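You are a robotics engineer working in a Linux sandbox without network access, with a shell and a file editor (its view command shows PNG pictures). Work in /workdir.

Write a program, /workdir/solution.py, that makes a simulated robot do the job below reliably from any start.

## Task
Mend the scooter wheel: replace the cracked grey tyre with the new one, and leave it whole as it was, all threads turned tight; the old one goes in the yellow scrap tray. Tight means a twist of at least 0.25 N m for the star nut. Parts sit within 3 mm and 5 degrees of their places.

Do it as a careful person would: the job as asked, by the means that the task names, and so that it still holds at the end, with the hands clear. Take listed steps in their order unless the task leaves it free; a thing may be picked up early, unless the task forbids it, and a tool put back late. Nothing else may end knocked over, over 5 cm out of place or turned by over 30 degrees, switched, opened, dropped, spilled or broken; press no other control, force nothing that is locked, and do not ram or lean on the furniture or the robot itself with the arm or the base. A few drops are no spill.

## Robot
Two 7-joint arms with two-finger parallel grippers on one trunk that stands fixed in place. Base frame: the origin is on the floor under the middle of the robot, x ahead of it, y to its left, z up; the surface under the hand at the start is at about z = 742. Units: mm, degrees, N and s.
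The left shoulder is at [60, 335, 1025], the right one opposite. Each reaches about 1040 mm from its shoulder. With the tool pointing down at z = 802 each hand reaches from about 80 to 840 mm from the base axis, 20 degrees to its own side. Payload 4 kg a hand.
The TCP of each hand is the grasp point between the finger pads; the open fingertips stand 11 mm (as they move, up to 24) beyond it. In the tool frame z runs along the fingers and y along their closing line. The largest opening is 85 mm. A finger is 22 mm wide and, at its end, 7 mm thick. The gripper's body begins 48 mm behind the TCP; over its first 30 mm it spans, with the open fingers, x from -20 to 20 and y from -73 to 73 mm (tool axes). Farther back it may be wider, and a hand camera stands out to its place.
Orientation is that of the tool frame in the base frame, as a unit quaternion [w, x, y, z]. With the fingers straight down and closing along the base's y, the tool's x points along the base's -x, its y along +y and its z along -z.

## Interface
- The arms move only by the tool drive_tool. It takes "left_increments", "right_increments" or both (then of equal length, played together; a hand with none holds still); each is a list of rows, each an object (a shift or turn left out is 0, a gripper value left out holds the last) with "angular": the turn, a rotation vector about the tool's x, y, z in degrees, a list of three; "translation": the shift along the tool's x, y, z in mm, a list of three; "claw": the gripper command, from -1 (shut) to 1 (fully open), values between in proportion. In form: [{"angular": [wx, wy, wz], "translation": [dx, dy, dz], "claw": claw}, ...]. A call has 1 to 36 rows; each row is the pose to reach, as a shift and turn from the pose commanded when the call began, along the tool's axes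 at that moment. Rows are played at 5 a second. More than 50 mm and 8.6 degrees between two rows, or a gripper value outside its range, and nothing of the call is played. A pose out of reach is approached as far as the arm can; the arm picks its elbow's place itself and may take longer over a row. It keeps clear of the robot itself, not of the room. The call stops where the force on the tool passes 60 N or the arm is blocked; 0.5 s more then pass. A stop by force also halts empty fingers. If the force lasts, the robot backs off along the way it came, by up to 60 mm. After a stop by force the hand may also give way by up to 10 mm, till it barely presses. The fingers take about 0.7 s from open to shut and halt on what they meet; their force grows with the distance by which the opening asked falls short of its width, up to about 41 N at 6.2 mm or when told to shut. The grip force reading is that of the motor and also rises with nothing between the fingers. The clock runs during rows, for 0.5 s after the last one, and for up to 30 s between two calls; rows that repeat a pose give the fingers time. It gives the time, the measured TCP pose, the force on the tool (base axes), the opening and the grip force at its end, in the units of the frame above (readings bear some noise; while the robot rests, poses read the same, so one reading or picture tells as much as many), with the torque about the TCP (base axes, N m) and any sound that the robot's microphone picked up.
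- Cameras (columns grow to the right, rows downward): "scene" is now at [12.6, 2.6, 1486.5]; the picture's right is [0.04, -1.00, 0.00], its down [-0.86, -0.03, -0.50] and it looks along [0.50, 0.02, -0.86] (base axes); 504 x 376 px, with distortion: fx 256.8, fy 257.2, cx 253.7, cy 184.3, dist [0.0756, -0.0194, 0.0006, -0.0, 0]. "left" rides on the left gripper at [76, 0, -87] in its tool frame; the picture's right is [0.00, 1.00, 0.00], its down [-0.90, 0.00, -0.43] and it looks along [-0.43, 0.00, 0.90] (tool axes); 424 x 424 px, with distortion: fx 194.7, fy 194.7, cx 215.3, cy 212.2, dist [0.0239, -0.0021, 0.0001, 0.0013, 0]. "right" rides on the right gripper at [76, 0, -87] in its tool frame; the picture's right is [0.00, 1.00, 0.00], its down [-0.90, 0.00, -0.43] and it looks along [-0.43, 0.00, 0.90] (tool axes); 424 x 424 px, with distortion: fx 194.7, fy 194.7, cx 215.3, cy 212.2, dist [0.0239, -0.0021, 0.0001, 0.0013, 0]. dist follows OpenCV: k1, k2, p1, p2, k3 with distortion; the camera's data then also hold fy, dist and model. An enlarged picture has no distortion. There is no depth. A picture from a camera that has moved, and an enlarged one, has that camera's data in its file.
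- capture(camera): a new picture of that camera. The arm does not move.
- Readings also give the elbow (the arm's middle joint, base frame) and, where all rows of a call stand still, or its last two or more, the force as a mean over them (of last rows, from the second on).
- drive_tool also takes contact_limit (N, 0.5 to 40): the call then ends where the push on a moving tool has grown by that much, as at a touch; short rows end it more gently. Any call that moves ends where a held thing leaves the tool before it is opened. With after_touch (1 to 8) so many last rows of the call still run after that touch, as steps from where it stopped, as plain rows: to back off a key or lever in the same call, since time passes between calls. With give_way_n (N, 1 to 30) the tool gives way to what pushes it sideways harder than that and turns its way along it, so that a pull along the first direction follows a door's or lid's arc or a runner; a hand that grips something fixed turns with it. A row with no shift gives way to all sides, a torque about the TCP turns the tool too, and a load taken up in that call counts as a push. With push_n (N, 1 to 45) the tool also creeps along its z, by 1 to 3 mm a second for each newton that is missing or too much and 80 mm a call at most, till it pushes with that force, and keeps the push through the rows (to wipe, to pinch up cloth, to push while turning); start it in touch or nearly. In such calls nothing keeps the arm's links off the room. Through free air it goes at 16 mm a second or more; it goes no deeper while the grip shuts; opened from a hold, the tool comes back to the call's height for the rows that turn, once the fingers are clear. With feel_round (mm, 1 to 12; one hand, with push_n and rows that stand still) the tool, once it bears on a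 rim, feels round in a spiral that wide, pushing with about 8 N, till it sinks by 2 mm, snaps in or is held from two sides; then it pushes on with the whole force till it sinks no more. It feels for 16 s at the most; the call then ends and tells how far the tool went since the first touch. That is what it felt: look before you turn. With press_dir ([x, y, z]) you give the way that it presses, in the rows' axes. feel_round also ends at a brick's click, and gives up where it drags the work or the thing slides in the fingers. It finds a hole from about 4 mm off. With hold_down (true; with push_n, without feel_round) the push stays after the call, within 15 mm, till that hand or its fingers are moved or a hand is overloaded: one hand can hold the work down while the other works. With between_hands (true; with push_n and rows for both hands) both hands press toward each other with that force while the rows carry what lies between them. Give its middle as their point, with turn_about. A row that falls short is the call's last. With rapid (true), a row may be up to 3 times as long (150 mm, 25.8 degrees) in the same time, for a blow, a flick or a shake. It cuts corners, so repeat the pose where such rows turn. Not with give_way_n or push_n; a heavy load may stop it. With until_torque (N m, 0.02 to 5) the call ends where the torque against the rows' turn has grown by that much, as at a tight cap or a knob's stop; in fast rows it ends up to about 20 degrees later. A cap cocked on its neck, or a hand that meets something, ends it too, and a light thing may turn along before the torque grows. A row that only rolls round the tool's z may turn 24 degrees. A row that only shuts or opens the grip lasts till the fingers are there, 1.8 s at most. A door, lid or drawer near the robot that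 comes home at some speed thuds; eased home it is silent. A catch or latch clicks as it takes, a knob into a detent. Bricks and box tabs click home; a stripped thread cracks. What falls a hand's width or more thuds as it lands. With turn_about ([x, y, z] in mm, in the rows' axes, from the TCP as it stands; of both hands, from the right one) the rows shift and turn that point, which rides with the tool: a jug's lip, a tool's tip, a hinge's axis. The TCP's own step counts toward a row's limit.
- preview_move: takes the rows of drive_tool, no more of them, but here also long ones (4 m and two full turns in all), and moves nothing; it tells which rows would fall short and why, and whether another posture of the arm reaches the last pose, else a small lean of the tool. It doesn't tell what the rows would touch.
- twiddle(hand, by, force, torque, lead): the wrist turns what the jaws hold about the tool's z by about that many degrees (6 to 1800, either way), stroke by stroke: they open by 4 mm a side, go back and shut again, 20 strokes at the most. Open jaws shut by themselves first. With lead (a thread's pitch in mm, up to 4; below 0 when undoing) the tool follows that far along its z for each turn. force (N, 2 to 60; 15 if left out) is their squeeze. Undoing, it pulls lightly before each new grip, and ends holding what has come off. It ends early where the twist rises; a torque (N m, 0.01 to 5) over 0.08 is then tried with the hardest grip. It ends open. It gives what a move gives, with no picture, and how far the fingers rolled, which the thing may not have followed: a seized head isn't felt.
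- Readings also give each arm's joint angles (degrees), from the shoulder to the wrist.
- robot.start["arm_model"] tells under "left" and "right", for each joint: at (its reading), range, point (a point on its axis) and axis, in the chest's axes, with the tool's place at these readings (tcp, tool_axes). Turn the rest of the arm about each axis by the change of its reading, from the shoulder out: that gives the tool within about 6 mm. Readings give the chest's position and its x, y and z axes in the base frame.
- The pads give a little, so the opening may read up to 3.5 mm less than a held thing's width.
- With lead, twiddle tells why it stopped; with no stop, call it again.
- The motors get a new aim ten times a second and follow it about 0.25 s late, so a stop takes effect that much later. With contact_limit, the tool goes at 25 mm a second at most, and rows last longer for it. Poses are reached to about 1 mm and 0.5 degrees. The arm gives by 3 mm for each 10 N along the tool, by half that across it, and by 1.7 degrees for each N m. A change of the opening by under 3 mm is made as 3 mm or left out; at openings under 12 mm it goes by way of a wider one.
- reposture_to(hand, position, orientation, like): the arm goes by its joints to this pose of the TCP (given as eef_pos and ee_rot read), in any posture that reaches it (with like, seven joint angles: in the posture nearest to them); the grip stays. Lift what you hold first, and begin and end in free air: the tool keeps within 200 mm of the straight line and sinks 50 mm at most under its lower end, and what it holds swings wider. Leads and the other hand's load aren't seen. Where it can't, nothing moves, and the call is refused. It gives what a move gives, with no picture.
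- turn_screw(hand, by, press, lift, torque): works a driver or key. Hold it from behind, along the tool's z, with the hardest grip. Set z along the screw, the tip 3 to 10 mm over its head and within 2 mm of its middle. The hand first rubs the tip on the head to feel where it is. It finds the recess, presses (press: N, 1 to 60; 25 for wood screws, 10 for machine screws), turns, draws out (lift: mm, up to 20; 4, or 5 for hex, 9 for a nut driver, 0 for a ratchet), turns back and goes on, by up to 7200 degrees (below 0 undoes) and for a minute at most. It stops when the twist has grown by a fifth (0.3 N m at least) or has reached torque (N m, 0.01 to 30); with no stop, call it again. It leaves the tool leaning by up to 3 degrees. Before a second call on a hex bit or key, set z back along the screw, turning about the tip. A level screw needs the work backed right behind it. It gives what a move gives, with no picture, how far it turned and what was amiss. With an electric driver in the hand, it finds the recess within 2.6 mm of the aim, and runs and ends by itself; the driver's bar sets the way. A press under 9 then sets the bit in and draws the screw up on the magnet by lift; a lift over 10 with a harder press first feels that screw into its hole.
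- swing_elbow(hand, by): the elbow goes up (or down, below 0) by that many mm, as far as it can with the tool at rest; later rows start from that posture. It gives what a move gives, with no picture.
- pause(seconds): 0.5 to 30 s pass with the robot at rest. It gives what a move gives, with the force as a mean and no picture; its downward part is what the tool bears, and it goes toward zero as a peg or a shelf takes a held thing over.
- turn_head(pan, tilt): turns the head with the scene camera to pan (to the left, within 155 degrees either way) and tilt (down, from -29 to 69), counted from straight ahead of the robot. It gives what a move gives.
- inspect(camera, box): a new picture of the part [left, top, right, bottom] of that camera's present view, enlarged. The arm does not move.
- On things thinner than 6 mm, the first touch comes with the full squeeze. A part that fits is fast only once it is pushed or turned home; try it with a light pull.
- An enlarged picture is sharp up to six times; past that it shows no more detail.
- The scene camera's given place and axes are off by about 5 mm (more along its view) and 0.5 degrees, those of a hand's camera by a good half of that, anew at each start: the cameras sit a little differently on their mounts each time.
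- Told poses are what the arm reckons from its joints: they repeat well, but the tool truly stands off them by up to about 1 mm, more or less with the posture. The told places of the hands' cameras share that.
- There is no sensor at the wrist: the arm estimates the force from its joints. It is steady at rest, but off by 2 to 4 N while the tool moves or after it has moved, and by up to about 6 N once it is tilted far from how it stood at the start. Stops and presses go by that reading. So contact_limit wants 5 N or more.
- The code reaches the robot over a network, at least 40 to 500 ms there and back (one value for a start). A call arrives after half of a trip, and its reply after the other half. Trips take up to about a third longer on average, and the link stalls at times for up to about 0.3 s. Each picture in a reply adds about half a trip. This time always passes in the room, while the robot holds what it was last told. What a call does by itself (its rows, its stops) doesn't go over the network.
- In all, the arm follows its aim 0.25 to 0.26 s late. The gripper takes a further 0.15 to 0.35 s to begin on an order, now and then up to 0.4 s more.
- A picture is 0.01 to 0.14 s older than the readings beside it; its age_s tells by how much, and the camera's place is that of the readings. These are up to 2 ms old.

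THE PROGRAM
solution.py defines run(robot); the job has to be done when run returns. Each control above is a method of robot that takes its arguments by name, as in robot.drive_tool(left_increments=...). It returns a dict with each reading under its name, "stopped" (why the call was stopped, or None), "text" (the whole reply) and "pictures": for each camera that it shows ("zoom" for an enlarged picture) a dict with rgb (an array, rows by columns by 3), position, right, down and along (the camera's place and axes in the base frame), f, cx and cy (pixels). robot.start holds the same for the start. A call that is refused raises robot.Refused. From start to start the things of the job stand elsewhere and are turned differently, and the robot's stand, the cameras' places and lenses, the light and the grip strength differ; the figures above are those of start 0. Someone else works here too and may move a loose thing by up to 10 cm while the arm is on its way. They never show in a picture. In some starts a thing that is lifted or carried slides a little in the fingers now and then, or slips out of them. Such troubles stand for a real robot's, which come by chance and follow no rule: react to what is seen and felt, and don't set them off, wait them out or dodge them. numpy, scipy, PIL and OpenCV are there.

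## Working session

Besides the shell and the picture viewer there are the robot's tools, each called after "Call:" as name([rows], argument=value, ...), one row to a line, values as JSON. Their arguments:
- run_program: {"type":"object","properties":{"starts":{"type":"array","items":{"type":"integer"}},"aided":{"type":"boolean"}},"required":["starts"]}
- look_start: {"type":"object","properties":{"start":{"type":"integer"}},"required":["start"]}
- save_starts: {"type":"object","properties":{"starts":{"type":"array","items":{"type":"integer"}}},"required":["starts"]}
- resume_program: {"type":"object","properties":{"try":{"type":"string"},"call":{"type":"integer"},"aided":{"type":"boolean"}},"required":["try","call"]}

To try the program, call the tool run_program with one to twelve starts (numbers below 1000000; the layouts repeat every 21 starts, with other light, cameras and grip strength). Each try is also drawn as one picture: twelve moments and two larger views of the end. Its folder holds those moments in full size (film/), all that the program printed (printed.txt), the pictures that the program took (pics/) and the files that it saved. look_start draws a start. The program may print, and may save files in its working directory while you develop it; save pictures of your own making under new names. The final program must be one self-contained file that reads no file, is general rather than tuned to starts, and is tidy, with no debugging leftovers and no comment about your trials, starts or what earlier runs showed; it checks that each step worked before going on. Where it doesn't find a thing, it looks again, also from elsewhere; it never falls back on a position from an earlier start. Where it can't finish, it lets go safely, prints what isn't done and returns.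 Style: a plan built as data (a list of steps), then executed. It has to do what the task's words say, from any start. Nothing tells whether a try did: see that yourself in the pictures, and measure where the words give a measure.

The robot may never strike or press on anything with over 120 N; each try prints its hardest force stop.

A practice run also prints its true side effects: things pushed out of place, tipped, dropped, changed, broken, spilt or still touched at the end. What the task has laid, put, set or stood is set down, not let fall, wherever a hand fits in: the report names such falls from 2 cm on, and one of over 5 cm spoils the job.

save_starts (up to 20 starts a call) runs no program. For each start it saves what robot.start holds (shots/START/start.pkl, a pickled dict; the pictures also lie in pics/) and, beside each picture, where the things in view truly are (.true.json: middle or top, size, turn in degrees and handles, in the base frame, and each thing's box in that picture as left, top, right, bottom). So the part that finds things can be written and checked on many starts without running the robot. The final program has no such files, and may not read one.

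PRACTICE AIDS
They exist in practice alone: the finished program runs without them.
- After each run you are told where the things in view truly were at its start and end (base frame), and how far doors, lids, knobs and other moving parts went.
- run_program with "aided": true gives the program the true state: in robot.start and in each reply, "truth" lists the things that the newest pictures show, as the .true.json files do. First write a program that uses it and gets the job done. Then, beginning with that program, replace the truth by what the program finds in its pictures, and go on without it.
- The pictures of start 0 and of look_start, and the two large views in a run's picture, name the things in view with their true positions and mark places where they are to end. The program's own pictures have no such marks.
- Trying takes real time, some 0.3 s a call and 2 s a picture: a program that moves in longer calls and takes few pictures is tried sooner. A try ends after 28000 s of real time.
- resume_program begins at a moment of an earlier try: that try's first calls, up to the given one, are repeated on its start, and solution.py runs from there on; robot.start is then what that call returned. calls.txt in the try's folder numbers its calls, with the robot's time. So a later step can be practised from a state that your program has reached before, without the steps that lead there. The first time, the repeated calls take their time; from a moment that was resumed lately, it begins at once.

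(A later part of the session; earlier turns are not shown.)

```bash
sed -n 420,900p /workdir/solution.py
```

```text
            for view in views:
                view.set_mount(x[6:])
    return guess.nudged(x) if mount is None else (guess.nudged(x), x[6:])


def edge_slant(rgb, sigma=0.8):
    """Cosine and sine of twice the direction across the edge at each pixel; zero off edges."""
    dy, dx = np.gradient(cv2.GaussianBlur(16 * np.sqrt(rgb + 10), (0, 0), sigma), axis=(0, 1))
    xx, yy, xy = (dx * dx).sum(2), (dy * dy).sum(2), (dx * dy).sum(2)
    return np.dstack([xx - yy, 2 * xy]) / (xx + yy + 13 / sigma)[..., None]


def likely_places(view, part, near, within, count=3):
    """Places where the part's colour and circles show, if it lies level at near's height."""
    cell = max(part.radius / 45, 1.0, within / 220)
    grid = level_grid(near, within + 1.3 * part.radius, cell)
    stencil = level_grid(np.zeros(2), 1.5 * part.radius, cell)
    r, angle = norm(stencil, axis=2), np.arctan2(stencil[..., 1], stencil[..., 0])

    def mean_over(values, weights, pattern=1.0):
        kernel = (weights * pattern / weights.sum()).astype(np.float32)
        return cv2.filter2D(values.astype(np.float32), -1, kernel, borderType=cv2.BORDER_CONSTANT)

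    test, inner, outer, z = part.colour
    rgb, valid = view.from_above(grid, near[2] + z)
    if valid.sum() < 50:
        return []
    coloured = test(rgb, view.ground) * valid

    def share(zone):
        return mean_over(coloured, zone) / np.maximum(mean_over(valid, zone), 0.35)

    halo = (r > 1.25 * outer + 5) & (r < 1.25 * outer + 20)
    colour = share((r >= inner) & (r <= outer)) - 0.6 * share(halo)
    roundness = np.zeros(grid.shape[:2])
    for radius, z in part.circles:
        rgb, valid = view.from_above(grid, near[2] + z)
        slant = edge_slant(rgb) * valid[..., None]
        band = np.exp(-0.5 * ((r - radius) / cell) ** 2)
        roundness += (mean_over(slant[..., 0], band, np.cos(2 * angle))
                      + mean_over(slant[..., 1], band, np.sin(2 * angle))) / len(part.circles)
    score = (np.maximum(colour, 0) + 0.1) * (np.maximum(roundness, 0) + 0.2)
    score[apart(grid, near) > within] = 0
    places = []
    for _ in range(count):
        best = peak_of(score)
        if colour[best] > 0.15:
            places.append(at_height(grid[best], near[2]))
        score[apart(grid, grid[best]) < 0.5 * part.radius] = 0
    return places


def best_fit(views, part, guesses, spread=FREE, close=()):
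    """Of the poses fitted from rough guesses and close ones the one that agrees best, and how well."""
    poses = [fit(views, part, guess, spread) for guess in guesses]
    if part is NUT:
        close = [*close, *(pose @ NUT_OVERTURNED for pose in poses)]
    poses += [fit(views, part, guess, spread, (1.2, 0.8)) for guess in close]
    shares = [np.mean([agreement(view, part, pose) for view in views]) for pose in poses]
    return (poses[np.argmax(shares)], max(shares)) if poses else (None, 0.0)


def find(view, part, near, within, spread=FREE):
    """The pose of a part that lies about level within that distance of near, and its agreement."""
    reaches = (14, 9, 5, 2.5) if part.radius > 100 else (7, 4, 2)
    guesses = []
    for place in likely_places(view, part, near, within) + [near]:
        trials = [fit([view], part, level(place, yaw), np.minimum(spread, LEVEL), reaches)
                  for yaw in np.arange(0, part.symmetry or 1, 10)]
        pose = max(trials, key=lambda trial: agreement(view, part, trial, 1.0))
        trials = [fit([view], part, pose.shifted(shift), np.minimum(spread, LEVEL), reaches[1:])
                  for shift in reaches[0] * heading(np.arange(0, 360, 60))]
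        guesses.append(max(trials + [pose], key=lambda trial: agreement(view, part, trial, 1.0)))
        if agreement(view, part, guesses[-1], 1.0) > 0.85:
            break
    return best_fit([view], part, guesses, spread)


def tint(view, part, centres, turns, sigma=0.7):
    """How strongly the part's colour shows, and not around it, for poses about its coloured ring."""
    test, inner, outer, _ = part.colour
    coloured = cv2.GaussianBlur(test(view.rgb, view.ground).astype(np.float32), (0, 0), sigma)
    facing = turns.transpose(0, 2, 1) if outer > 2 * part.height else view.camera.R.T
    patch, halo = (view.project(centres[:, None] + ring(r, 0, 12).points @ facing)
                   for r in ((inner + outer) / 2, 1.2 * outer + 12))
    return ((sample(coloured, patch) - 0.7 * sample(coloured, halo)) * view.shows(patch)).mean(1)


def resemblance(view, part, centres, turns, blur):
    """How well many poses, each about the middle of the coloured ring, match a blurred picture."""
    sigma = max(blur * view.focal[0] / norm(centres.mean(0) - view.camera.p), 0.7)
    stride = len(part.edges.points) // 60
    points, normals = part.edges.points[::stride] - part.colour[3] * UP, part.edges.normals[::stride]
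    spots, onward = (view.project(centres[:, None] + p @ turns.transpose(0, 2, 1))
                     for p in (points, points + np.cross(UP, normals)))
    x, y = np.moveaxis(onward - spots, -1, 0)
    slant = edge_slant(view.rgb, max(0.6 * sigma, 0.8)) * view.clear[..., None]
    slant = sample(cv2.GaussianBlur(slant, (0, 0), 0.5 * sigma), spots)
    edges = (slant[..., 0] * (y * y - x * x) - slant[..., 1] * 2 * x * y) / (x * x + y * y + 1e-6)
    edges = (edges * view.shows(spots)).mean(1)
    if part is not NUT:  # seen edge on, a flat part would match any straight line
        sight = centres - view.camera.p
        edges *= np.minimum(abs((sight * turns[:, :, 2]).sum(1)) / norm(sight, axis=1) / 0.5, 1)
    return tint(view, part, centres, turns, sigma) + 2 * edges


def rummage(views, part, near, within, barred, flocks=1, hints=()):
    """Find a part that may lie any way up by narrowing down flocks of guesses of like lean.

    Gives its pose and its agreement, which is marked down if the colour is missing.
    """
    random, count = np.random.default_rng(0), 4800
    _, _, outer, z = part.colour
    centres = near + random.uniform(-1, 1, (count, 3)) * [within, within, min(within, 60)]
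    turns = Rotation.from_quat(random.normal(size=(count, 4))).as_matrix()
    if part is not NUT:
        turns[turns[:, 2, 2] < 0] *= [1, -1, -1]
    bores = turns[:, :, 2]
    turns = turns[np.lexsort((np.arctan2(bores[:, 1], bores[:, 0]), np.round(2 * bores[:, 2])))]
    size = count // flocks
    for blur in np.geomspace(min(10, within / 3), 1, 12):
        score = np.mean([resemblance(view, part, centres, turns, 0.7 * blur) for view in views], axis=0)
        score -= barred(centres)
        ranks = np.argsort(-score.reshape(flocks, size)) + size * np.arange(flocks)[:, None]
        leaders = sorted(ranks[:, 0], key=lambda k: -score[k])[:8]
        guesses = [Pose(centres[k], turns[k]) @ Pose(-z * UP) for k in leaders]
        parents = ranks[:, (size / 8 * random.random(size) ** 2).astype(int)].ravel()
        centres = centres[parents] + random.normal(0, 0.7 * blur, (count, 3))
        turns = turn(random.normal(0, min(35 / outer, 1.6) * blur, (count, 3))) @ turns[parents]
    pose, _ = best_fit(views, part, [*guesses, *hints])
    colour = np.median([tint(view, part, pose([z * UP]), pose.R[None]) for view in views])
    return pose, np.median([agreement(view, part, pose) for view in views]) * np.clip(colour / 0.25, 0, 1)


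def find_tray(view, near):
    """The tray's pose from its yellow outline, or None."""
    grid = level_grid(near, 750, 2)
    rgb, valid = view.from_above(grid, near[2] + 0.65 * TRAY.height)
    yellow = yellowness(rgb) * valid
    halfway = (yellowness(view.ground) + np.percentile(yellow, 98.5)) / 2
    labels, _ = ndimage.label(ndimage.binary_opening(yellow > halfway))
    for label in 1 + np.argsort(-np.bincount(labels.ravel())[1:])[:3]:
        middle, sides, yaw = cv2.minAreaRect(grid[labels == label][:, :2].astype(np.float32))
        if TRAY_SIDE - 12 < min(sides) and max(sides) < TRAY_SIDE + 2 * TRAY.height:
            return level(at_height(middle, near[2]), yaw)
    return None


def bare_table(view, grid, z):
    """Which cells of the grid show the bare table top."""
    rgb, valid = view.from_above(grid, z)
    ratio = np.log((cv2.GaussianBlur(rgb, (0, 0), 1.2) + 5) / (view.ground + 5))
    light = ratio.mean(-1)
    cast = norm(ratio - light[..., None], axis=-1)
    bare = ndimage.binary_opening(valid & (cast < 0.1) & (light > -0.5) & (light < 0.35), iterations=2)
    labels, count = ndimage.label(bare)
    return labels == 1 + np.argmax(np.bincount(labels.ravel())[1:]) if count else bare


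# ---------------------------------------------------------------- the robot

class Link:
    """The robot with its latest readings."""

    def __init__(self, robot):
        self.robot, self.readings = robot, robot.start

    def call(self, control, **arguments):
        try:
            reply = getattr(self.robot, control)(**arguments)
        except self.robot.Refused as why:
            raise Trouble(f"{control} was refused: {why}") from why
        if "left_eef_pos" in reply:
            self.readings = reply
        return reply


ELBOW_UP = np.array([0.0, 40, 0, 80, 0, 60, 0])
ROW_TURN = 7.5


class Kinematics:
    def __init__(self, start, side):
        model = start["arm_model"][side]
        chest = Pose(start["chest position"], np.array(start["chest axes"]).T)
        self.zero = np.array(model["at"])
        self.limits = np.vstack([np.array(model["range"][:6]) + [4, -4], [-360, 360]])
        self.points = chest(model["point"])
        self.axes = np.array([chest.R @ axis / norm(axis) for axis in model["axis"]])
        self.tool = chest @ Pose(model["tcp"], turn(turn_vector(np.array(model["tool_axes"]).T)))
        self.shoulder = self.points[0]
        self.wrist_sense = -np.sign(self.forward(ELBOW_UP)[2][6, 2])

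    def forward(self, joints):
        link, points, axes = Pose(np.zeros(3)), [], []
        turns = turn(self.axes * (joints - self.zero)[:, None])
        for point, axis, R in zip(self.points, self.axes, turns):
            points.append(link(point))
            axes.append(link.R @ axis)
            link = link @ Pose(point - R @ point, R)
        return link @ self.tool, np.array(points), np.array(axes)

    def posture(self, pose):
        """Joint angles that reach the pose with the elbow up, or None."""
        joints = ELBOW_UP.copy()
        joints[0] = bearing(pose.p - self.shoulder) * self.axes[0, 2]
        joints[6] = wrap(self.forward(joints)[0].yaw - pose.yaw) * self.wrist_sense
        moving = [0, 1, 3, 4, 5, 6]
        for _ in range(25):
            joints = np.clip(joints, *self.limits.T)
            tool, points, axes = self.forward(joints)
            error = np.r_[pose.p - tool.p, 300 * np.radians(turn_vector(pose.R @ tool.R.T))]
            if norm(error) < 0.3:
                return joints
            slope = np.vstack([np.cross(axes, tool.p - points).T, 300 * axes.T])[:, moving]
            step = np.degrees(np.linalg.solve(slope.T @ slope + 25 * np.eye(6), slope.T @ error))
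            joints[moving] += step * min(1, 20 / abs(step).max())
        return None


def in_rows(start, end):
    """Poses up to the end, no farther apart than a row may go."""
    step = np.r_[end.p - start.p, turn_vector(end.R @ start.R.T)]
    count = int(max(norm(step[:3]) / 47, norm(step[3:]) / 8)) + 1
    return [start.nudged(step * k / count) for k in range(1, count + 1)]


def claw(width):
    return float(np.clip(width / 42.5 - 1, -1, 1))


class Arm:
    def __init__(self, link, side):
        self.link, self.side = link, side
        self.model = Kinematics(link.readings, side)
        self.part = None       # what it holds
        self.hold = None       # that part's pose in the tool frame

    def reading(self, name):
        return np.array(self.link.readings[f"{self.side}_{name}"], float)

    @property
    def pose(self):
        w, x, y, z = self.reading("ee_rot")
        return Pose(self.reading("eef_pos"), Rotation.from_quat([x, y, z, w]).as_matrix())

    @property
    def width(self):
        return float(self.reading("width"))

    def holds(self, part):
        return abs(self.width - part.grip_width) < 6 and self.reading("grip_force") > 10

    def azimuth(self, point):
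        return bearing(point - self.model.shoulder)

    def stretch(self, point):
        return apart(point, self.model.shoulder)

    def wrist(self, pose):
        """About the last joint's angle at a pose that points down."""
        return wrap(self.azimuth(pose.p) - pose.yaw)

    def reaches(self, pose, spare=2.0):
        return self.model.posture(pose.shifted(spare * heading(self.azimuth(pose.p)))) is not None

    def at_ease(self, pose):
        """Whether it reaches the pose with the last joint well inside its range."""
        joints = self.model.posture(pose)
        return joints is not None and abs(wrap(joints[6])) < 152 and self.reaches(pose)

    def leaned(self, pose, pivot):
        """The pose, leaning about the pivot toward the shoulder as far as reach demands."""
        axis = heading(self.azimuth(pose.p) - 90)
        for angle in np.r_[0:5:0.5, 5:21:2] if pose.tilt > 165 else ():
            R = turn(angle * axis)
            trial = Pose(pivot + R @ (pose.p - pivot), R @ pose.R)
            if self.reaches(trial):
                return trial
        return pose

    def play(self, rows, **options):
        return self.link.call("drive_tool", **{f"{self.side}_increments": rows}, **options)

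    def turning(self, goal):
        """The turn to the goal the way that the wrist allows: its size, and the axes at each share."""
        start, joint = self.pose, self.reading("joint angles")[6] * self.model.wrist_sense
        roll = (self.azimuth(goal.p) - self.azimuth(start.p)
                + joint + wrap(self.wrist(start) - joint) - self.wrist(goal))
        lean = turn_vector(goal.R @ turn(roll * UP) @ start.R.T)
        return abs(roll) + norm(lean), lambda t: turn(t * lean) @ start.R @ turn(-t * roll * UP)

    def follow(self, way, **options):
        """Go through the poses; tell why the arm stopped, if it did."""
        way = [pose for start, end in zip([self.pose] + way, way) for pose in in_rows(start, end)]
        while way:
            back, rows = self.pose.inverse(), []
            while way and len(rows) < 36 and not (rows and norm(rows[-1]["angular"]) > 160):
                pose, way = back @ way[0], way[1:]
                rows.append({"translation": pose.p.tolist(), "angular": turn_vector(pose.R).tolist()})
            reply = self.play(rows, **options)
            if reply["stopped"] or "out of reach" in reply["text"]:
                return reply["stopped"]
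        return None

    def drive(self, goal, step=40.0, rest=0, **options):
        """Go straight to the goal and rest there for so many rows."""
        start, (angle, axes) = self.pose.p, self.turning(goal)
        count = int(np.ceil(max(norm(goal.p - start) / step, angle / ROW_TURN, 1)))
        shares = np.r_[1:count + 1, [count] * rest] / count
        return self.follow([Pose(start + t * (goal.p - start), axes(t)) for t in shares], **options)

    def short_of(self, goal):
        return max(norm(goal.p - self.pose.p), norm(turn_vector(goal.R @ self.pose.R.T)))

    def move(self, goal, step=40.0, **options):
        """Go to the goal through free air."""
        for _ in range(4):
            stopped = self.drive(goal, step, rest=1, **options)
            if stopped:
                raise Trouble(stopped)
            if self.short_of(goal) < 4:
                return
        raise Trouble(f"the {self.side} hand fell short of {goal.p.round()}")

    def sink(self, goal, step=1.5, force=8.0):
        """Move slowly toward the goal until the tool bears on something; tell whether it did."""
        stopped = self.drive(goal, step, contact_limit=force)
        if stopped and "left the tool" in stopped:
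            raise Trouble(stopped)
        return bool(stopped) or self.pose.p[2] > goal.p[2] + 2.5

    def swing_to(self, goal):
        """Go by the joints to the goal, into the posture with the elbow up."""
        joints = self.model.posture(goal)
        if joints is None:
            raise Trouble(f"the {self.side} hand cannot reach {goal.p.round()}")
        x, y, z, w = Rotation.from_matrix(goal.R).as_quat().tolist()
        self.link.call("reposture_to", hand=self.side, position=goal.p.tolist(),
                       orientation=[w, x, y, z], like=joints.tolist())

    def raise_elbow(self):
        """The elbow sags sideways over many moves, which takes joints toward their ends."""
        if abs(self.reading("joint angles")[2]) > 50:
            with suppress(Trouble):
                self.link.call("swing_elbow", hand=self.side, by=200)

    def fingers(self, width):
        for _ in range(3):
            self.play([{"claw": claw(width)}])
            if self.width > width - 4:
                return

    def twiddle(self, by, **options):
        """Turn the nut between the fingers stroke by stroke; tell why that ended early, if it did."""
        return self.link.call("twiddle", hand=self.side, by=float(by),
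                              lead=float(np.sign(by) * PITCH), **options)["stopped"]


class Camera:
    def __init__(self, link, name, arm=None):
        self.link, self.name, self.arm = link, name, arm
        self.mount = np.zeros(6)     # its error: shift and turn in its own axes
        self.ground = None           # the colour that the table has in it
        self.frame = View(link.readings["pictures"][name], self.mount, None)
        if arm:
            self.on_tool = arm.pose.inverse() @ self.frame.told

    def view(self, picture):
        view = View(picture, self.mount, self.ground)
        if self.arm:
            view.tool, view.width = view.told @ self.on_tool.inverse(), self.arm.width
            view.set_mount(self.mount)
        return view

    def whole(self):
        self.frame = self.view(self.link.call("capture", camera=self.name)["pictures"][self.name])
        return self.frame

    def learn_ground(self, view, around):
        """Note the colour that the table has in this camera, around a point on it."""
        pixels = view.project(level_grid(around, 260, 10) + around[2] * UP)
        self.ground = view.ground = np.median(sample(view.rgb, pixels)[view.shows(pixels)], axis=0)

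    def close_up(self, part, pose, margin):
        """An enlarged picture of the part, with so much room around it."""
        camera = self.frame.mounted(self.mount)
        if self.arm:
            camera = self.arm.pose @ self.on_tool @ self.frame.told.inverse() @ camera
        outline = [ring(part.radius + margin, z, 24).points for z in (0, part.height)]
        size = self.frame.size
        pixels = np.clip(self.frame.project(pose(np.vstack(outline)), camera), 0, size)
        half = size * max((np.ptp(pixels, axis=0) / size).max(), 0.2) / 2
        middle = np.clip((pixels.min(0) + pixels.max(0)) / 2, half, size - half)
        box = [int(round(value)) for value in np.r_[middle - half, middle + half]]
        return self.view(self.link.call("inspect", camera=self.name, box=box)["pictures"]["zoom"])


# ---------------------------------------------------------------- the table

USUAL_TABLE = 742.0  # only to aim the first look; the table's height is then measured
MAP_CELL = 5.0
CLEARANCE = 13.0     # kept under whatever moves over the table
HAND_BALLS = [([76, 0, -100], 30), ([0, 0, -110], 48), ([0, 0, -170], 52), ([0, 0, -230], 55),
              ([0, 0, -290], 60)]  # centre and radius, around the camera and the wrist


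class Bench:
    """What is known of the table and the things on it."""

    def __init__(self):
        self.table = USUAL_TABLE
        self.poses = {}        # where each thing was seen last
        self.first_yaw = {}    # how the parts were turned on the wheel
        self.booked = {}       # spots on the table that are kept free for parts
        self.surveyed = None   # the view from which the charts were made
        self.grid = None       # the cells of the charts, which tell how far it is from each:
        self.room = None       # to anything but bare table,
        self.margin = None     # to the table's edge or to an unknown thing,
        self.air = None        # and to an unknown thing

    @property
    def axle(self):
        return self.poses[STAND].p

    def seat(self, part):
        return level(self.axle + part.seat * UP, self.first_yaw.get(part, 0.0))

    def on_axle(self, part):
        pose = self.poses[part]
        return apart(pose.p, self.axle) < (20 if part.grip_radius else 4) and pose.tilt < 8

    def rests(self, part, height, within=3.0):
        """Whether the part lies level at that height above the table."""
        pose = self.poses[part]
        return abs(pose.p[2] - self.table - height) < within and pose.tilt < 3.5

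    def seated(self, part):
        return apart(self.poses[part].p, self.axle) < 5 and self.rests(part, part.seat, 2.0)

    def note(self, part, pose):
        """Of the turns that look alike, keep the one nearest to the last."""
        if part in self.poses:
            yaw, step = (pose.inverse() @ self.poses[part]).yaw, part.symmetry or 1
            pose = pose @ level(np.zeros(3), round(yaw / step) * step)
        self.poses[part] = pose

    def settled(self, part):
        """The part's pose, put level and at the known height where it rests on table or seat."""
        pose, height = self.poses[part], part.seat if self.on_axle(part) else 0
        if self.rests(part, height, 1.5):
            return level(at_height(pose.p, self.table + height), pose.yaw)
        return pose

    def solids(self, *without):
        return [(pose, *solid) for part, pose in self.poses.items() if part not in without
                for solid in part.body]

    def skyline(self, points, radius, without=None):
        """The height of the highest thing within that radius of each point."""
        tops = []
        for pose, _, outer, low, high in self.solids(without):
            top = max(pose(z * UP)[2] for z in (low, high)) + outer * np.sin(np.radians(pose.tilt))
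            close = apart(points, pose((low + high) / 2 * UP)) < outer + 5 + radius
            tops.append(np.where(close, top + 2, self.table))
        return np.max(tops, axis=0)

    def clearance(self, points, without):
        """How far the points are from the table and the other things on it; below 0 inside."""
        gaps = [points[..., 2] - self.table]
        if TRAY in self.poses:
            side = abs(self.poses[TRAY].inverse()(points)[..., :2]).max(-1)
            gaps.append(np.maximum(abs(side + 1 - TRAY_SIDE / 2) - 4, gaps[0] - TRAY.height))
        for pose, inner, outer, low, high in self.solids(without, TRAY):
            local = pose.inverse()(points)
            r, z = norm(local[..., :2], axis=-1), local[..., 2]
            gaps.append(np.max([inner - r, r - outer, low - z, z - high], axis=0))
        return np.min(gaps, axis=0)

    def chart(self, view):
        """Make the charts from a view of the whole table."""
```

```bash
sed -n 900,1330p /workdir/solution.py
```

```text
        """Make the charts from a view of the whole table."""
        self.surveyed, self.grid = view, level_grid(self.axle, 700, MAP_CELL)
        bare = bare_table(view, self.grid, self.table)
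        for part, pose in self.poses.items():
            corners = 4 if part is TRAY else 24
            outline = pose((1.1 * part.radius + 15) * heading(45 + np.arange(corners) * 360 / corners))
            view.hide(np.vstack([outline + z * UP for z in (self.table - pose.p[2], min(part.height, 45))]))
        known = sample(view.clear, view.project(self.grid + self.table * UP)) == 0
        top = ndimage.binary_fill_holes(bare | known)
        hull = top.astype(np.uint8)
        cv2.fillConvexPoly(hull, cv2.convexHull(cv2.findNonZero(hull)), 1)
        unknown = ndimage.binary_opening(hull > top, iterations=4)
        self.room, self.margin, self.air = (
            ndimage.distance_transform_edt(free) * MAP_CELL for free in (bare, top, ~unknown))

    def look_up(self, chart, points):
        if chart is None:
            return np.full(points.shape[:-1], np.inf)
        index = np.round((points[..., :2] - self.grid[0, 0, :2]) / MAP_CELL).astype(int)
        index = np.clip(index, 0, len(chart) - 1)
        return chart[index[..., 1], index[..., 0]]

    def free_spots(self, part, arms, size=40):
        """Book one after another the spots of bare table that these arms reach, the best first."""
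        gap = np.minimum(self.room + 15, apart(self.grid, self.axle) - STAND.radius)
        for other, pose in self.poses.items():
            if other not in (part, TRAY):
                place = self.booked.get(other, pose.p)
                gap = np.minimum(gap, apart(self.grid, place) - max(other.radius, 40))
        gap -= max(part.radius, size)
        cost = apart(self.grid, self.axle) + 4 * shortfall(gap, 45) + 2 * shortfall(self.margin, 150)
        cost[(gap + size < 55) | (self.margin < 110)] = np.inf
        for arm in arms:
            stretch = arm.stretch(self.grid) - part.grip_radius
            cost += 2 * (shortfall(stretch, 380) + shortfall(600, stretch))
            cost[(stretch < 290) | (stretch > 680)] = np.inf
        while np.isfinite(cost.min()):
            self.booked[part] = at_height(self.grid[peak_of(-cost)], self.table)
            yield self.booked[part]
            cost[apart(self.grid, self.booked[part]) < 50] = np.inf
        raise Trouble(f"no room on the table for the {part.name}")

    def route(self, arm, start, end, radius):
        """A line from start to end that keeps off unknown things and, if it can, off known ones."""
        t = np.linspace(0, 1, 100)[:, None]
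        aside = heading(bearing(end - start) + 90) * 4 * t * (1 - t)

        def cost(line):
            air = self.look_up(self.margin if arm.part else self.air, line)
            hindrance = 1 + shortfall(arm.stretch(line), 300) + shortfall(air, min(130, air[0], air[-1]))
            if arm.part:
                hindrance += 2 * (self.skyline(line, radius, arm.part) > self.table)
            return hindrance.mean() * apart(line[1:], line[:-1]).sum()

        return min((start + t * (end - start) + bend * aside for bend in range(-200, 201, 20)), key=cost)

    def way(self, arm, goal):
        """Tool poses that lead to the goal clear of everything; what the hand holds is carried low."""
        centre = arm.hold.p if arm.part else 25 * UP
        outline = arm.hold(arm.part.outline()) if arm.part else centre[None]
        radius = max(arm.part.radius if arm.part else 0, 45) + 10
        line = self.route(arm, arm.pose(centre), goal(centre), radius)
        shares = np.linspace(0, 1, len(line))
        angle, axes = arm.turning(goal)
        turns = axes(shares[:, None])
        floor = self.skyline(line, radius, arm.part) - (turns[:, 2] @ (outline - centre).T).min(1)
        for ball, size in HAND_BALLS:
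            offset = turns @ (ball - centre)
            below = self.skyline(line + offset, size + 10, arm.part)
            floor = np.maximum(floor, below + size - offset[:, 2])
        floor += CLEARANCE
        kept = [0, -1] if arm.part else slice(None)
        floor[kept] = np.maximum(floor[kept], line[kept, 2])
        run = np.r_[0, apart(line[1:], line[:-1]).cumsum()]
        heights = (floor - 1.5 * abs(run - run[:, None])).max(1)
        track = np.vstack([np.r_[line[0], 0], np.c_[line[:, :2], heights, shares], np.r_[line[-1], 1]])
        steps, pace = np.diff(track, axis=0), 20 if arm.part else 38
        rows = np.maximum(norm(steps[:, :3], axis=1) / pace, steps[:, 3] * angle / 6.5)
        rows = np.r_[0, (rows + 1e-6).cumsum()]
        poses = []
        for row in np.linspace(0, rows[-1], int(rows[-1]) + 2)[1:]:
            *point, share = (np.interp(row, rows, column) for column in track.T)
            poses.append(arm.leaned(Pose(point - axes(share) @ centre, axes(share)), np.array(point)))
        return poses

    def hand_fits(self, tool, part, width):
        """Whether the hand can be at that pose without touching anything but the part."""
        corners = np.vstack([np.linspace(a, b, 4) for block in gripper_blocks(width)
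                             for a, b in combinations(block, 2)])
        balls, sizes = (np.array(column, float) for column in zip(*HAND_BALLS))
        return (tool.R[2, 2] < -0.55 and self.clearance(tool(corners), part).min() > -1.5
                and (self.clearance(tool(balls), part) > sizes).all()
                and (self.look_up(self.air, tool(balls)) > sizes - 10).all())


# ---------------------------------------------------------------- moving about and looking

class Workshop(Bench):
    """The robot at the table: one hand is out over it at a time, while the other rests."""

    def __init__(self, robot):
        super().__init__()
        self.link = Link(robot)
        self.arms = [Arm(self.link, side) for side in ("left", "right")]
        self.eye = {arm: Camera(self.link, arm.side, arm) for arm in self.arms}
        self.head = Camera(self.link, "scene")
        self.busy = None  # the arm that is out

    def nearest_arm(self, point):
        return min(self.arms, key=lambda arm: arm.stretch(point) + 1000 * (arm.stretch(point) < 280))

    def rest_pose(self, arm):
        shoulder = arm.model.shoulder
        p = at_height(shoulder + [200, np.sign(shoulder[1]) * 240, 0], self.table + 330)
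        return fingers_down(p, arm.azimuth(p))

    def gate(self, arm, toward):
        """The pose by which the hand comes out over the table and leaves it."""
        azimuth = np.clip(arm.azimuth(toward), -40, 40)
        p = at_height(arm.model.shoulder + 400 * heading(azimuth), self.table + 260)
        return fingers_down(p, azimuth)

    def withdraw(self):
        arm = self.busy
        if arm:
            self.travel(arm, self.gate(arm, arm.pose.p))
            arm.swing_to(self.rest_pose(arm))
            self.busy = None

    def travel(self, arm, goal):
        if self.busy is not arm:
            self.withdraw()
            arm.swing_to(self.gate(arm, goal.p))
            self.busy = arm
        for _ in range(4):
            arm.raise_elbow()
            way = self.way(arm, goal)
            stopped = arm.follow(way + way[-1:] * 3)
            if stopped:
                raise Trouble(stopped)
            if arm.short_of(way[-1]) < 5:
                return
        raise Trouble(f"the {arm.side} hand fell short of {goal.p.round()}")

    def hover(self, arm, point, wrist):
        """Bring the hand to the point, or as near as it can go, with the wrist at that angle."""
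        point = at_height(point, max(point[2], self.skyline(point, 100) + 40))
        for back in range(0, 400, 10):
            p = point - back * heading(arm.azimuth(point))
            pose = fingers_down(p, arm.azimuth(p) - wrist)
            if arm.reaches(pose, spare=20) and self.look_up(self.air, p) > 115:
                return self.travel(arm, pose)
        raise Trouble(f"{point.round()} is out of the {arm.side} hand's reach")

    def viewpoint(self, part):
        return self.poses[part].p + (part.height + 0.5 * part.radius) * UP

    def glance(self, camera, part, margin=15.0, sure=None):
        """Look closely at where the part should be; if it is there, note its pose and give the view."""
        expected, seat = self.poses[part], self.seat(part).p
        view = camera.close_up(part, expected, margin)
        close = [level(seat, expected.yaw)] if norm(expected.p - seat) < 8 else []
        pose, share = best_fit([view], part, [expected], close=close)
        if share < 0.8:
            pose, share = max((pose, share), find(view, part, expected.p, 2 * margin), key=itemgetter(1))
        if share < (sure or part.sure):
            return None
        self.note(part, pose)
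        return view

    def scan(self, camera, part, near, within):
        """Search the camera's whole view for the part lying level at near's height."""
        view = camera.whole()
        camera.learn_ground(view, at_height(near, self.table))
        if part is TRAY:
            pose = find_tray(view, near)
            if pose:
                self.poses[TRAY] = pose
            return bool(pose)
        for place in likely_places(view, part, near, within):
            close = camera.close_up(part, level(place), 25)
            pose, share = find(close, part, place, 40, RESTING if camera is self.head else FREE)
            if share >= part.sure:
                self.note(part, pose)
                return True
        return False

    def face(self, point, aside=0.0, ahead=0.0):
        self.withdraw()
        sight = point - self.head.frame.camera.p
        tilt = np.degrees(np.arctan2(-sight[2], norm(sight[:2]) + ahead))
        self.link.call("turn_head", pan=bearing(sight) + aside, tilt=float(min(tilt, 68)))

    def scan_from_head(self, part):
        near = at_height(0.85 * self.axle, self.table)
        for aside, ahead in ((0, 0), (-25, -100), (25, -100), (0, 200)):
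            self.face(near, aside, ahead)
            if self.scan(self.head, part, near, 650):
                return
        raise Trouble(f"the {part.name} is not to be found")

    def hunt(self, arm, part, near):
        """Look from three sides for a part that may have tumbled to anywhere around near."""
        camera, middle, found = self.eye[arm], part.colour[3] * UP, []

        def circle(point, look):
            views = []
            for wrist in (-130, 0, 130) if arm.wrist(arm.pose) < 0 else (130, 0, -130):
                self.hover(arm, point + 50 * heading(arm.azimuth(point) - wrist), wrist)
                views.append(look())
            return views

        def solid(centres):
            off_axle = apart(centres, self.axle) > 15 * (part is not NUT)
            off_table = self.look_up(self.margin, centres) == 0
            return off_table | (off_axle & (self.clearance(centres, part) < 9))

        def tried(centres):
            near_finds = [apart(centres, pose(middle)) < 35 for pose, _ in found]
            return np.any([solid(centres), *near_finds], axis=0)

        def refined(views, guess):
            return rummage(views, part, guess(middle), 15, solid, flocks=24, hints=[guess])

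        wide = circle(at_height(near, self.table + 190), camera.whole)
        for _ in range(4):
            guess, _ = rummage(wide, part, at_height(near, self.table + 70), 220, tried)
            found.append(refined(wide, guess))
        for guess, share in sorted(found, key=itemgetter(1), reverse=True)[:3]:
            if share > 0.25:
                look = partial(camera.close_up, part, guess, 25)
                pose, share = refined(circle(guess(middle) + (70 + part.radius) * UP, look), guess)
                if share >= part.sure:
                    self.poses[part] = pose
                    return True
        return False

    def hiding_places(self, part, near):
        """Where the table has taken on the part's colour since the survey, then places around near."""
        if self.surveyed is None:
            return
        test, _, outer, z = part.colour
        self.face(at_height(0.85 * self.axle, self.table))
        now, then = (test(view.from_above(self.grid, self.table + z)[0], view.ground)
                     for view in (self.head.whole(), self.surveyed))
        fresh = ndimage.gaussian_filter(now - then, outer / MAP_CELL / 2)
        fresh *= (self.margin > 0) & (self.clearance(self.grid + (self.table + 10) * UP, part) > 5)
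        for _ in range(3):
            if fresh.max() > 0.15:
                place = self.grid[peak_of(fresh)]
                fresh[apart(self.grid, place) < 100] = 0
                yield place
        places = near + 170 * heading(np.arange(45, 360, 90))
        yield from places[self.look_up(self.margin, places) > 50]

    def locate(self, arm, part, wrist=0.0):
        """Find the part with the hand's camera, looking wider and from elsewhere if need be."""
        camera, near = self.eye[arm], self.poses[part].p
        self.hover(arm, self.viewpoint(part), wrist)
        if arm.width < 80:
            arm.fingers(85)
        if camera.ground is None:
            camera.learn_ground(camera.whole(), at_height(near, self.table))
        if (self.glance(camera, part) or self.scan(camera, part, at_height(near, self.table), 200)
                or apart(near, self.axle) < 80 and self.scan(camera, part, self.seat(part).p, 60)
                or self.hunt(arm, part, near)):
            return
        for place in self.hiding_places(part, near):
            if self.hunt(self.ready(self.nearest_arm(place)), part, place):
                return
        raise Trouble(f"the {part.name} is not to be found")

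    def views_around(self, arm, part):
        """Pictures of the part from four sides, and where each of them puts it."""
        views, places = [], []
        for wrist, rise in ((-115, 0), (0, 50), (115, 0), (0, 0)):
            self.hover(arm, self.viewpoint(part) + rise * UP, wrist)
            view = self.glance(self.eye[arm], part, 20)
            if view is None:
                raise Trouble(f"the {part.name} got out of sight while it was measured")
            views.append(view)
            places.append(self.poses[part].p)
        return views, places

    def calibrate(self, arm, part, views, places, z):
        """Find the error of the hand camera's mount from views of a part at a known height."""
        system = np.vstack([np.hstack([np.eye(3)[:, :2], -view.told.R]) for view in views])
        x = np.linalg.lstsq(system, np.concatenate([p - z * UP for p in places]), rcond=None)[0]
        mount = self.eye[arm].mount + np.r_[x[2:], 0, 0, 0]
        for view in views:
            view.set_mount(mount)
        guess = level([x[0], x[1], z], self.poses[part].yaw)
        pose, mount = fit(views, part, guess, RESTING, (2.5, 1.5, 1, 0.8), mount)
        if norm(mount[:3]) > 25 or min(agreement(view, part, pose) for view in views) < part.sure:
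            raise Trouble(f"the views of the {part.name} disagree")
        self.eye[arm].mount, self.poses[part] = mount, pose

    def ready(self, arm):
        """The arm, its camera calibrated before its first use on the nearest part that lies level."""
        if not self.eye[arm].mount.any():
            heights = {part: part.seat * self.seated(part) for part in (DISC, RIM, NEW_TYRE)
                       if self.seated(part) or self.rests(part, 0)}
            if not heights:
                raise Trouble(f"nothing lies level to calibrate the {arm.side} camera on")
            part = min(heights, key=lambda part: arm.stretch(self.poses[part].p) + part.radius)
            self.locate(arm, part, -115)
            self.calibrate(arm, part, *self.views_around(arm, part), self.table + heights[part])
        return arm


# ---------------------------------------------------------------- the job

TIGHT = 0.5          # N m, with a margin over what the task asks
WOUND_BACK = -135.0  # the wrist angle from which the nut is started
PAD = 11.0           # half the width of a finger
PLAY = 26.0          # how much wider than a part the fingers are opened for it
STEEPEST = 38        # the slant of the fingers at which a part can still be set down
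# The shifts by which an aim is tried, until the part goes on.
FEELERS = np.vstack([np.zeros((2, 3)), 1.6 * heading([0, 180, 90, 270]),
                     2.4 * heading([45, 225, 135, 315])])


def slant_of(hold):
    """The angle between the fingers and the bore of what they hold, about the closing line."""
    return bearing([-hold.R[2, 2], hold.R[0, 2]])


def footing(arm):
    """The held part's frame, or that of the side on which it is to lie if it is held crosswise."""
    quarters = round(slant_of(arm.hold) / 90)
    if quarters == 0:
        return arm.hold
    R = tipped(90 * quarters).R @ arm.hold.R
    half = arm.part.height / 2
    return Pose(arm.hold(half * UP) - R[:, 2] * (arm.part.grip_width / 2 if quarters % 2 else half), R)


def grip_on(arm, part, yaw, slant=0.0):
    """A tool pose in the part's frame: on a tyre's wall, else across the hub."""
    if part.grip_radius:
        inward = heading(yaw + 90 * np.sign(arm.model.shoulder[1]))
        return fingers_down(part.grip_height * UP - part.grip_radius * inward, yaw)
    length = finger_length(part.grip_width)
    pivot = part.grip_height - length + PAD * abs(heading(slant)).sum()
    pivot = pivot if abs(slant) <= 90 else part.height - pivot
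    return fingers_down(pivot * UP, yaw) @ tipped(slant) @ Pose((PAD - length) * UP)


def usual_wrist(arm, part):
    """A tyre is held by the wall that faces the shoulder, the rest with the wrist in the middle."""
    return 90 * np.sign(arm.model.shoulder[1]) if part.grip_radius else 0.0


def serves(arm, part, place):
    """Whether the arm reaches the part at that place, in its usual grip."""
    return arm.reaches(grip_on(arm, part, arm.azimuth(place) - usual_wrist(arm, part)).shifted(place))


def backed_off(tool):
    """The pose from which the fingers go straight in to that one."""
    return tool @ Pose(-(24 + 0.6 * (180 - tool.tilt)) * UP)


def carrying(arm, place, wrist):
    """The tool pose that holds the part level at that place."""
    grip = footing(arm).inverse()
    return level(place, arm.azimuth(place) - wrist - grip.yaw) @ grip


def steer(arm, place, wrist):
    arm.move(arm.leaned(carrying(arm, place, wrist), place), step=5)


def lower(arm, place, wrist, step=1.5, force=8.0):
    """Lower the held part toward that place until it bears; tell how far above it stayed."""
    arm.sink(arm.leaned(carrying(arm, place, wrist), place), step, force)
    return (arm.pose @ footing(arm)).p[2] - place[2]


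def unscrew(arm):
    """Turn the nut until it comes off; give its pose in the fingers."""
    for _ in range(6):
        why = arm.twiddle(-1080, torque=1.5)
        if why and "come off" in why:
            return arm.pose.inverse() @ level(arm.pose.p - (NUT.grip_height + 3) * UP, arm.pose.yaw)
        if why:
            break
    raise Trouble(f"the star nut did not come off in the fingers ({why})")


class Job(Workshop):
    """The steps of the repair."""

    def __init__(self, robot):
        super().__init__(robot)
        self.fitter = None        # the arm that works at the axle
        self.head_saw = None      # where the head camera saw the wheel
        self.failed_grips = []    # tool poses that the hand did not get to
        self.nut_started = False

    # ---- getting to know the table

    def find_wheel(self):
        for arm in self.arms:
            arm.swing_to(self.rest_pose(arm))
        for pan, tilt in ((0, 54), (30, 45), (-30, 45)):
            self.link.call("turn_head", pan=pan, tilt=tilt)
            view = self.head.whole()
            for place in likely_places(view, WHEEL, at_height(500 * heading(pan), self.table), 480):
                self.head.learn_ground(view, at_height(0.85 * place, self.table))
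                pose, share = find(self.head.close_up(WHEEL, level(place), 10), WHEEL, place, 40, LEVEL)
                if share >= WHEEL.sure:
                    self.poses = {part: pose.shifted(part.seat * UP) for part in (STAND, DISC, NUT)}
                    self.table, self.fitter, self.head_saw = pose.p[2], self.nearest_arm(pose.p), pose.p
                    return
        raise Trouble("the wheel is not to be found")

    def measure_wheel(self):
        """Find the axle by sight and the height by a touch of the brake disc."""
        arm = self.fitter
        self.hover(arm, self.viewpoint(NUT) + 60 * UP, 0)
        self.scan(self.eye[arm], NUT, self.seat(NUT).p, 70)
        self.locate(arm, NUT)
        self.poses[DISC] = Pose(self.poses[NUT].p - DISC.height * UP, self.poses[DISC].R)
        views, places = self.views_around(arm, DISC)
        reach = DISC_PLATE + finger_length(85)
        touch = fingers_down(np.mean(places[:3], axis=0) + reach * UP, arm.pose.yaw)
        arm.move(touch.shifted(28 * UP), step=15)
        if not arm.sink(touch.shifted(-20 * UP)):
            raise Trouble("the brake disc was not felt")
        self.calibrate(arm, DISC, views, places, arm.pose.p[2] - reach)
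```

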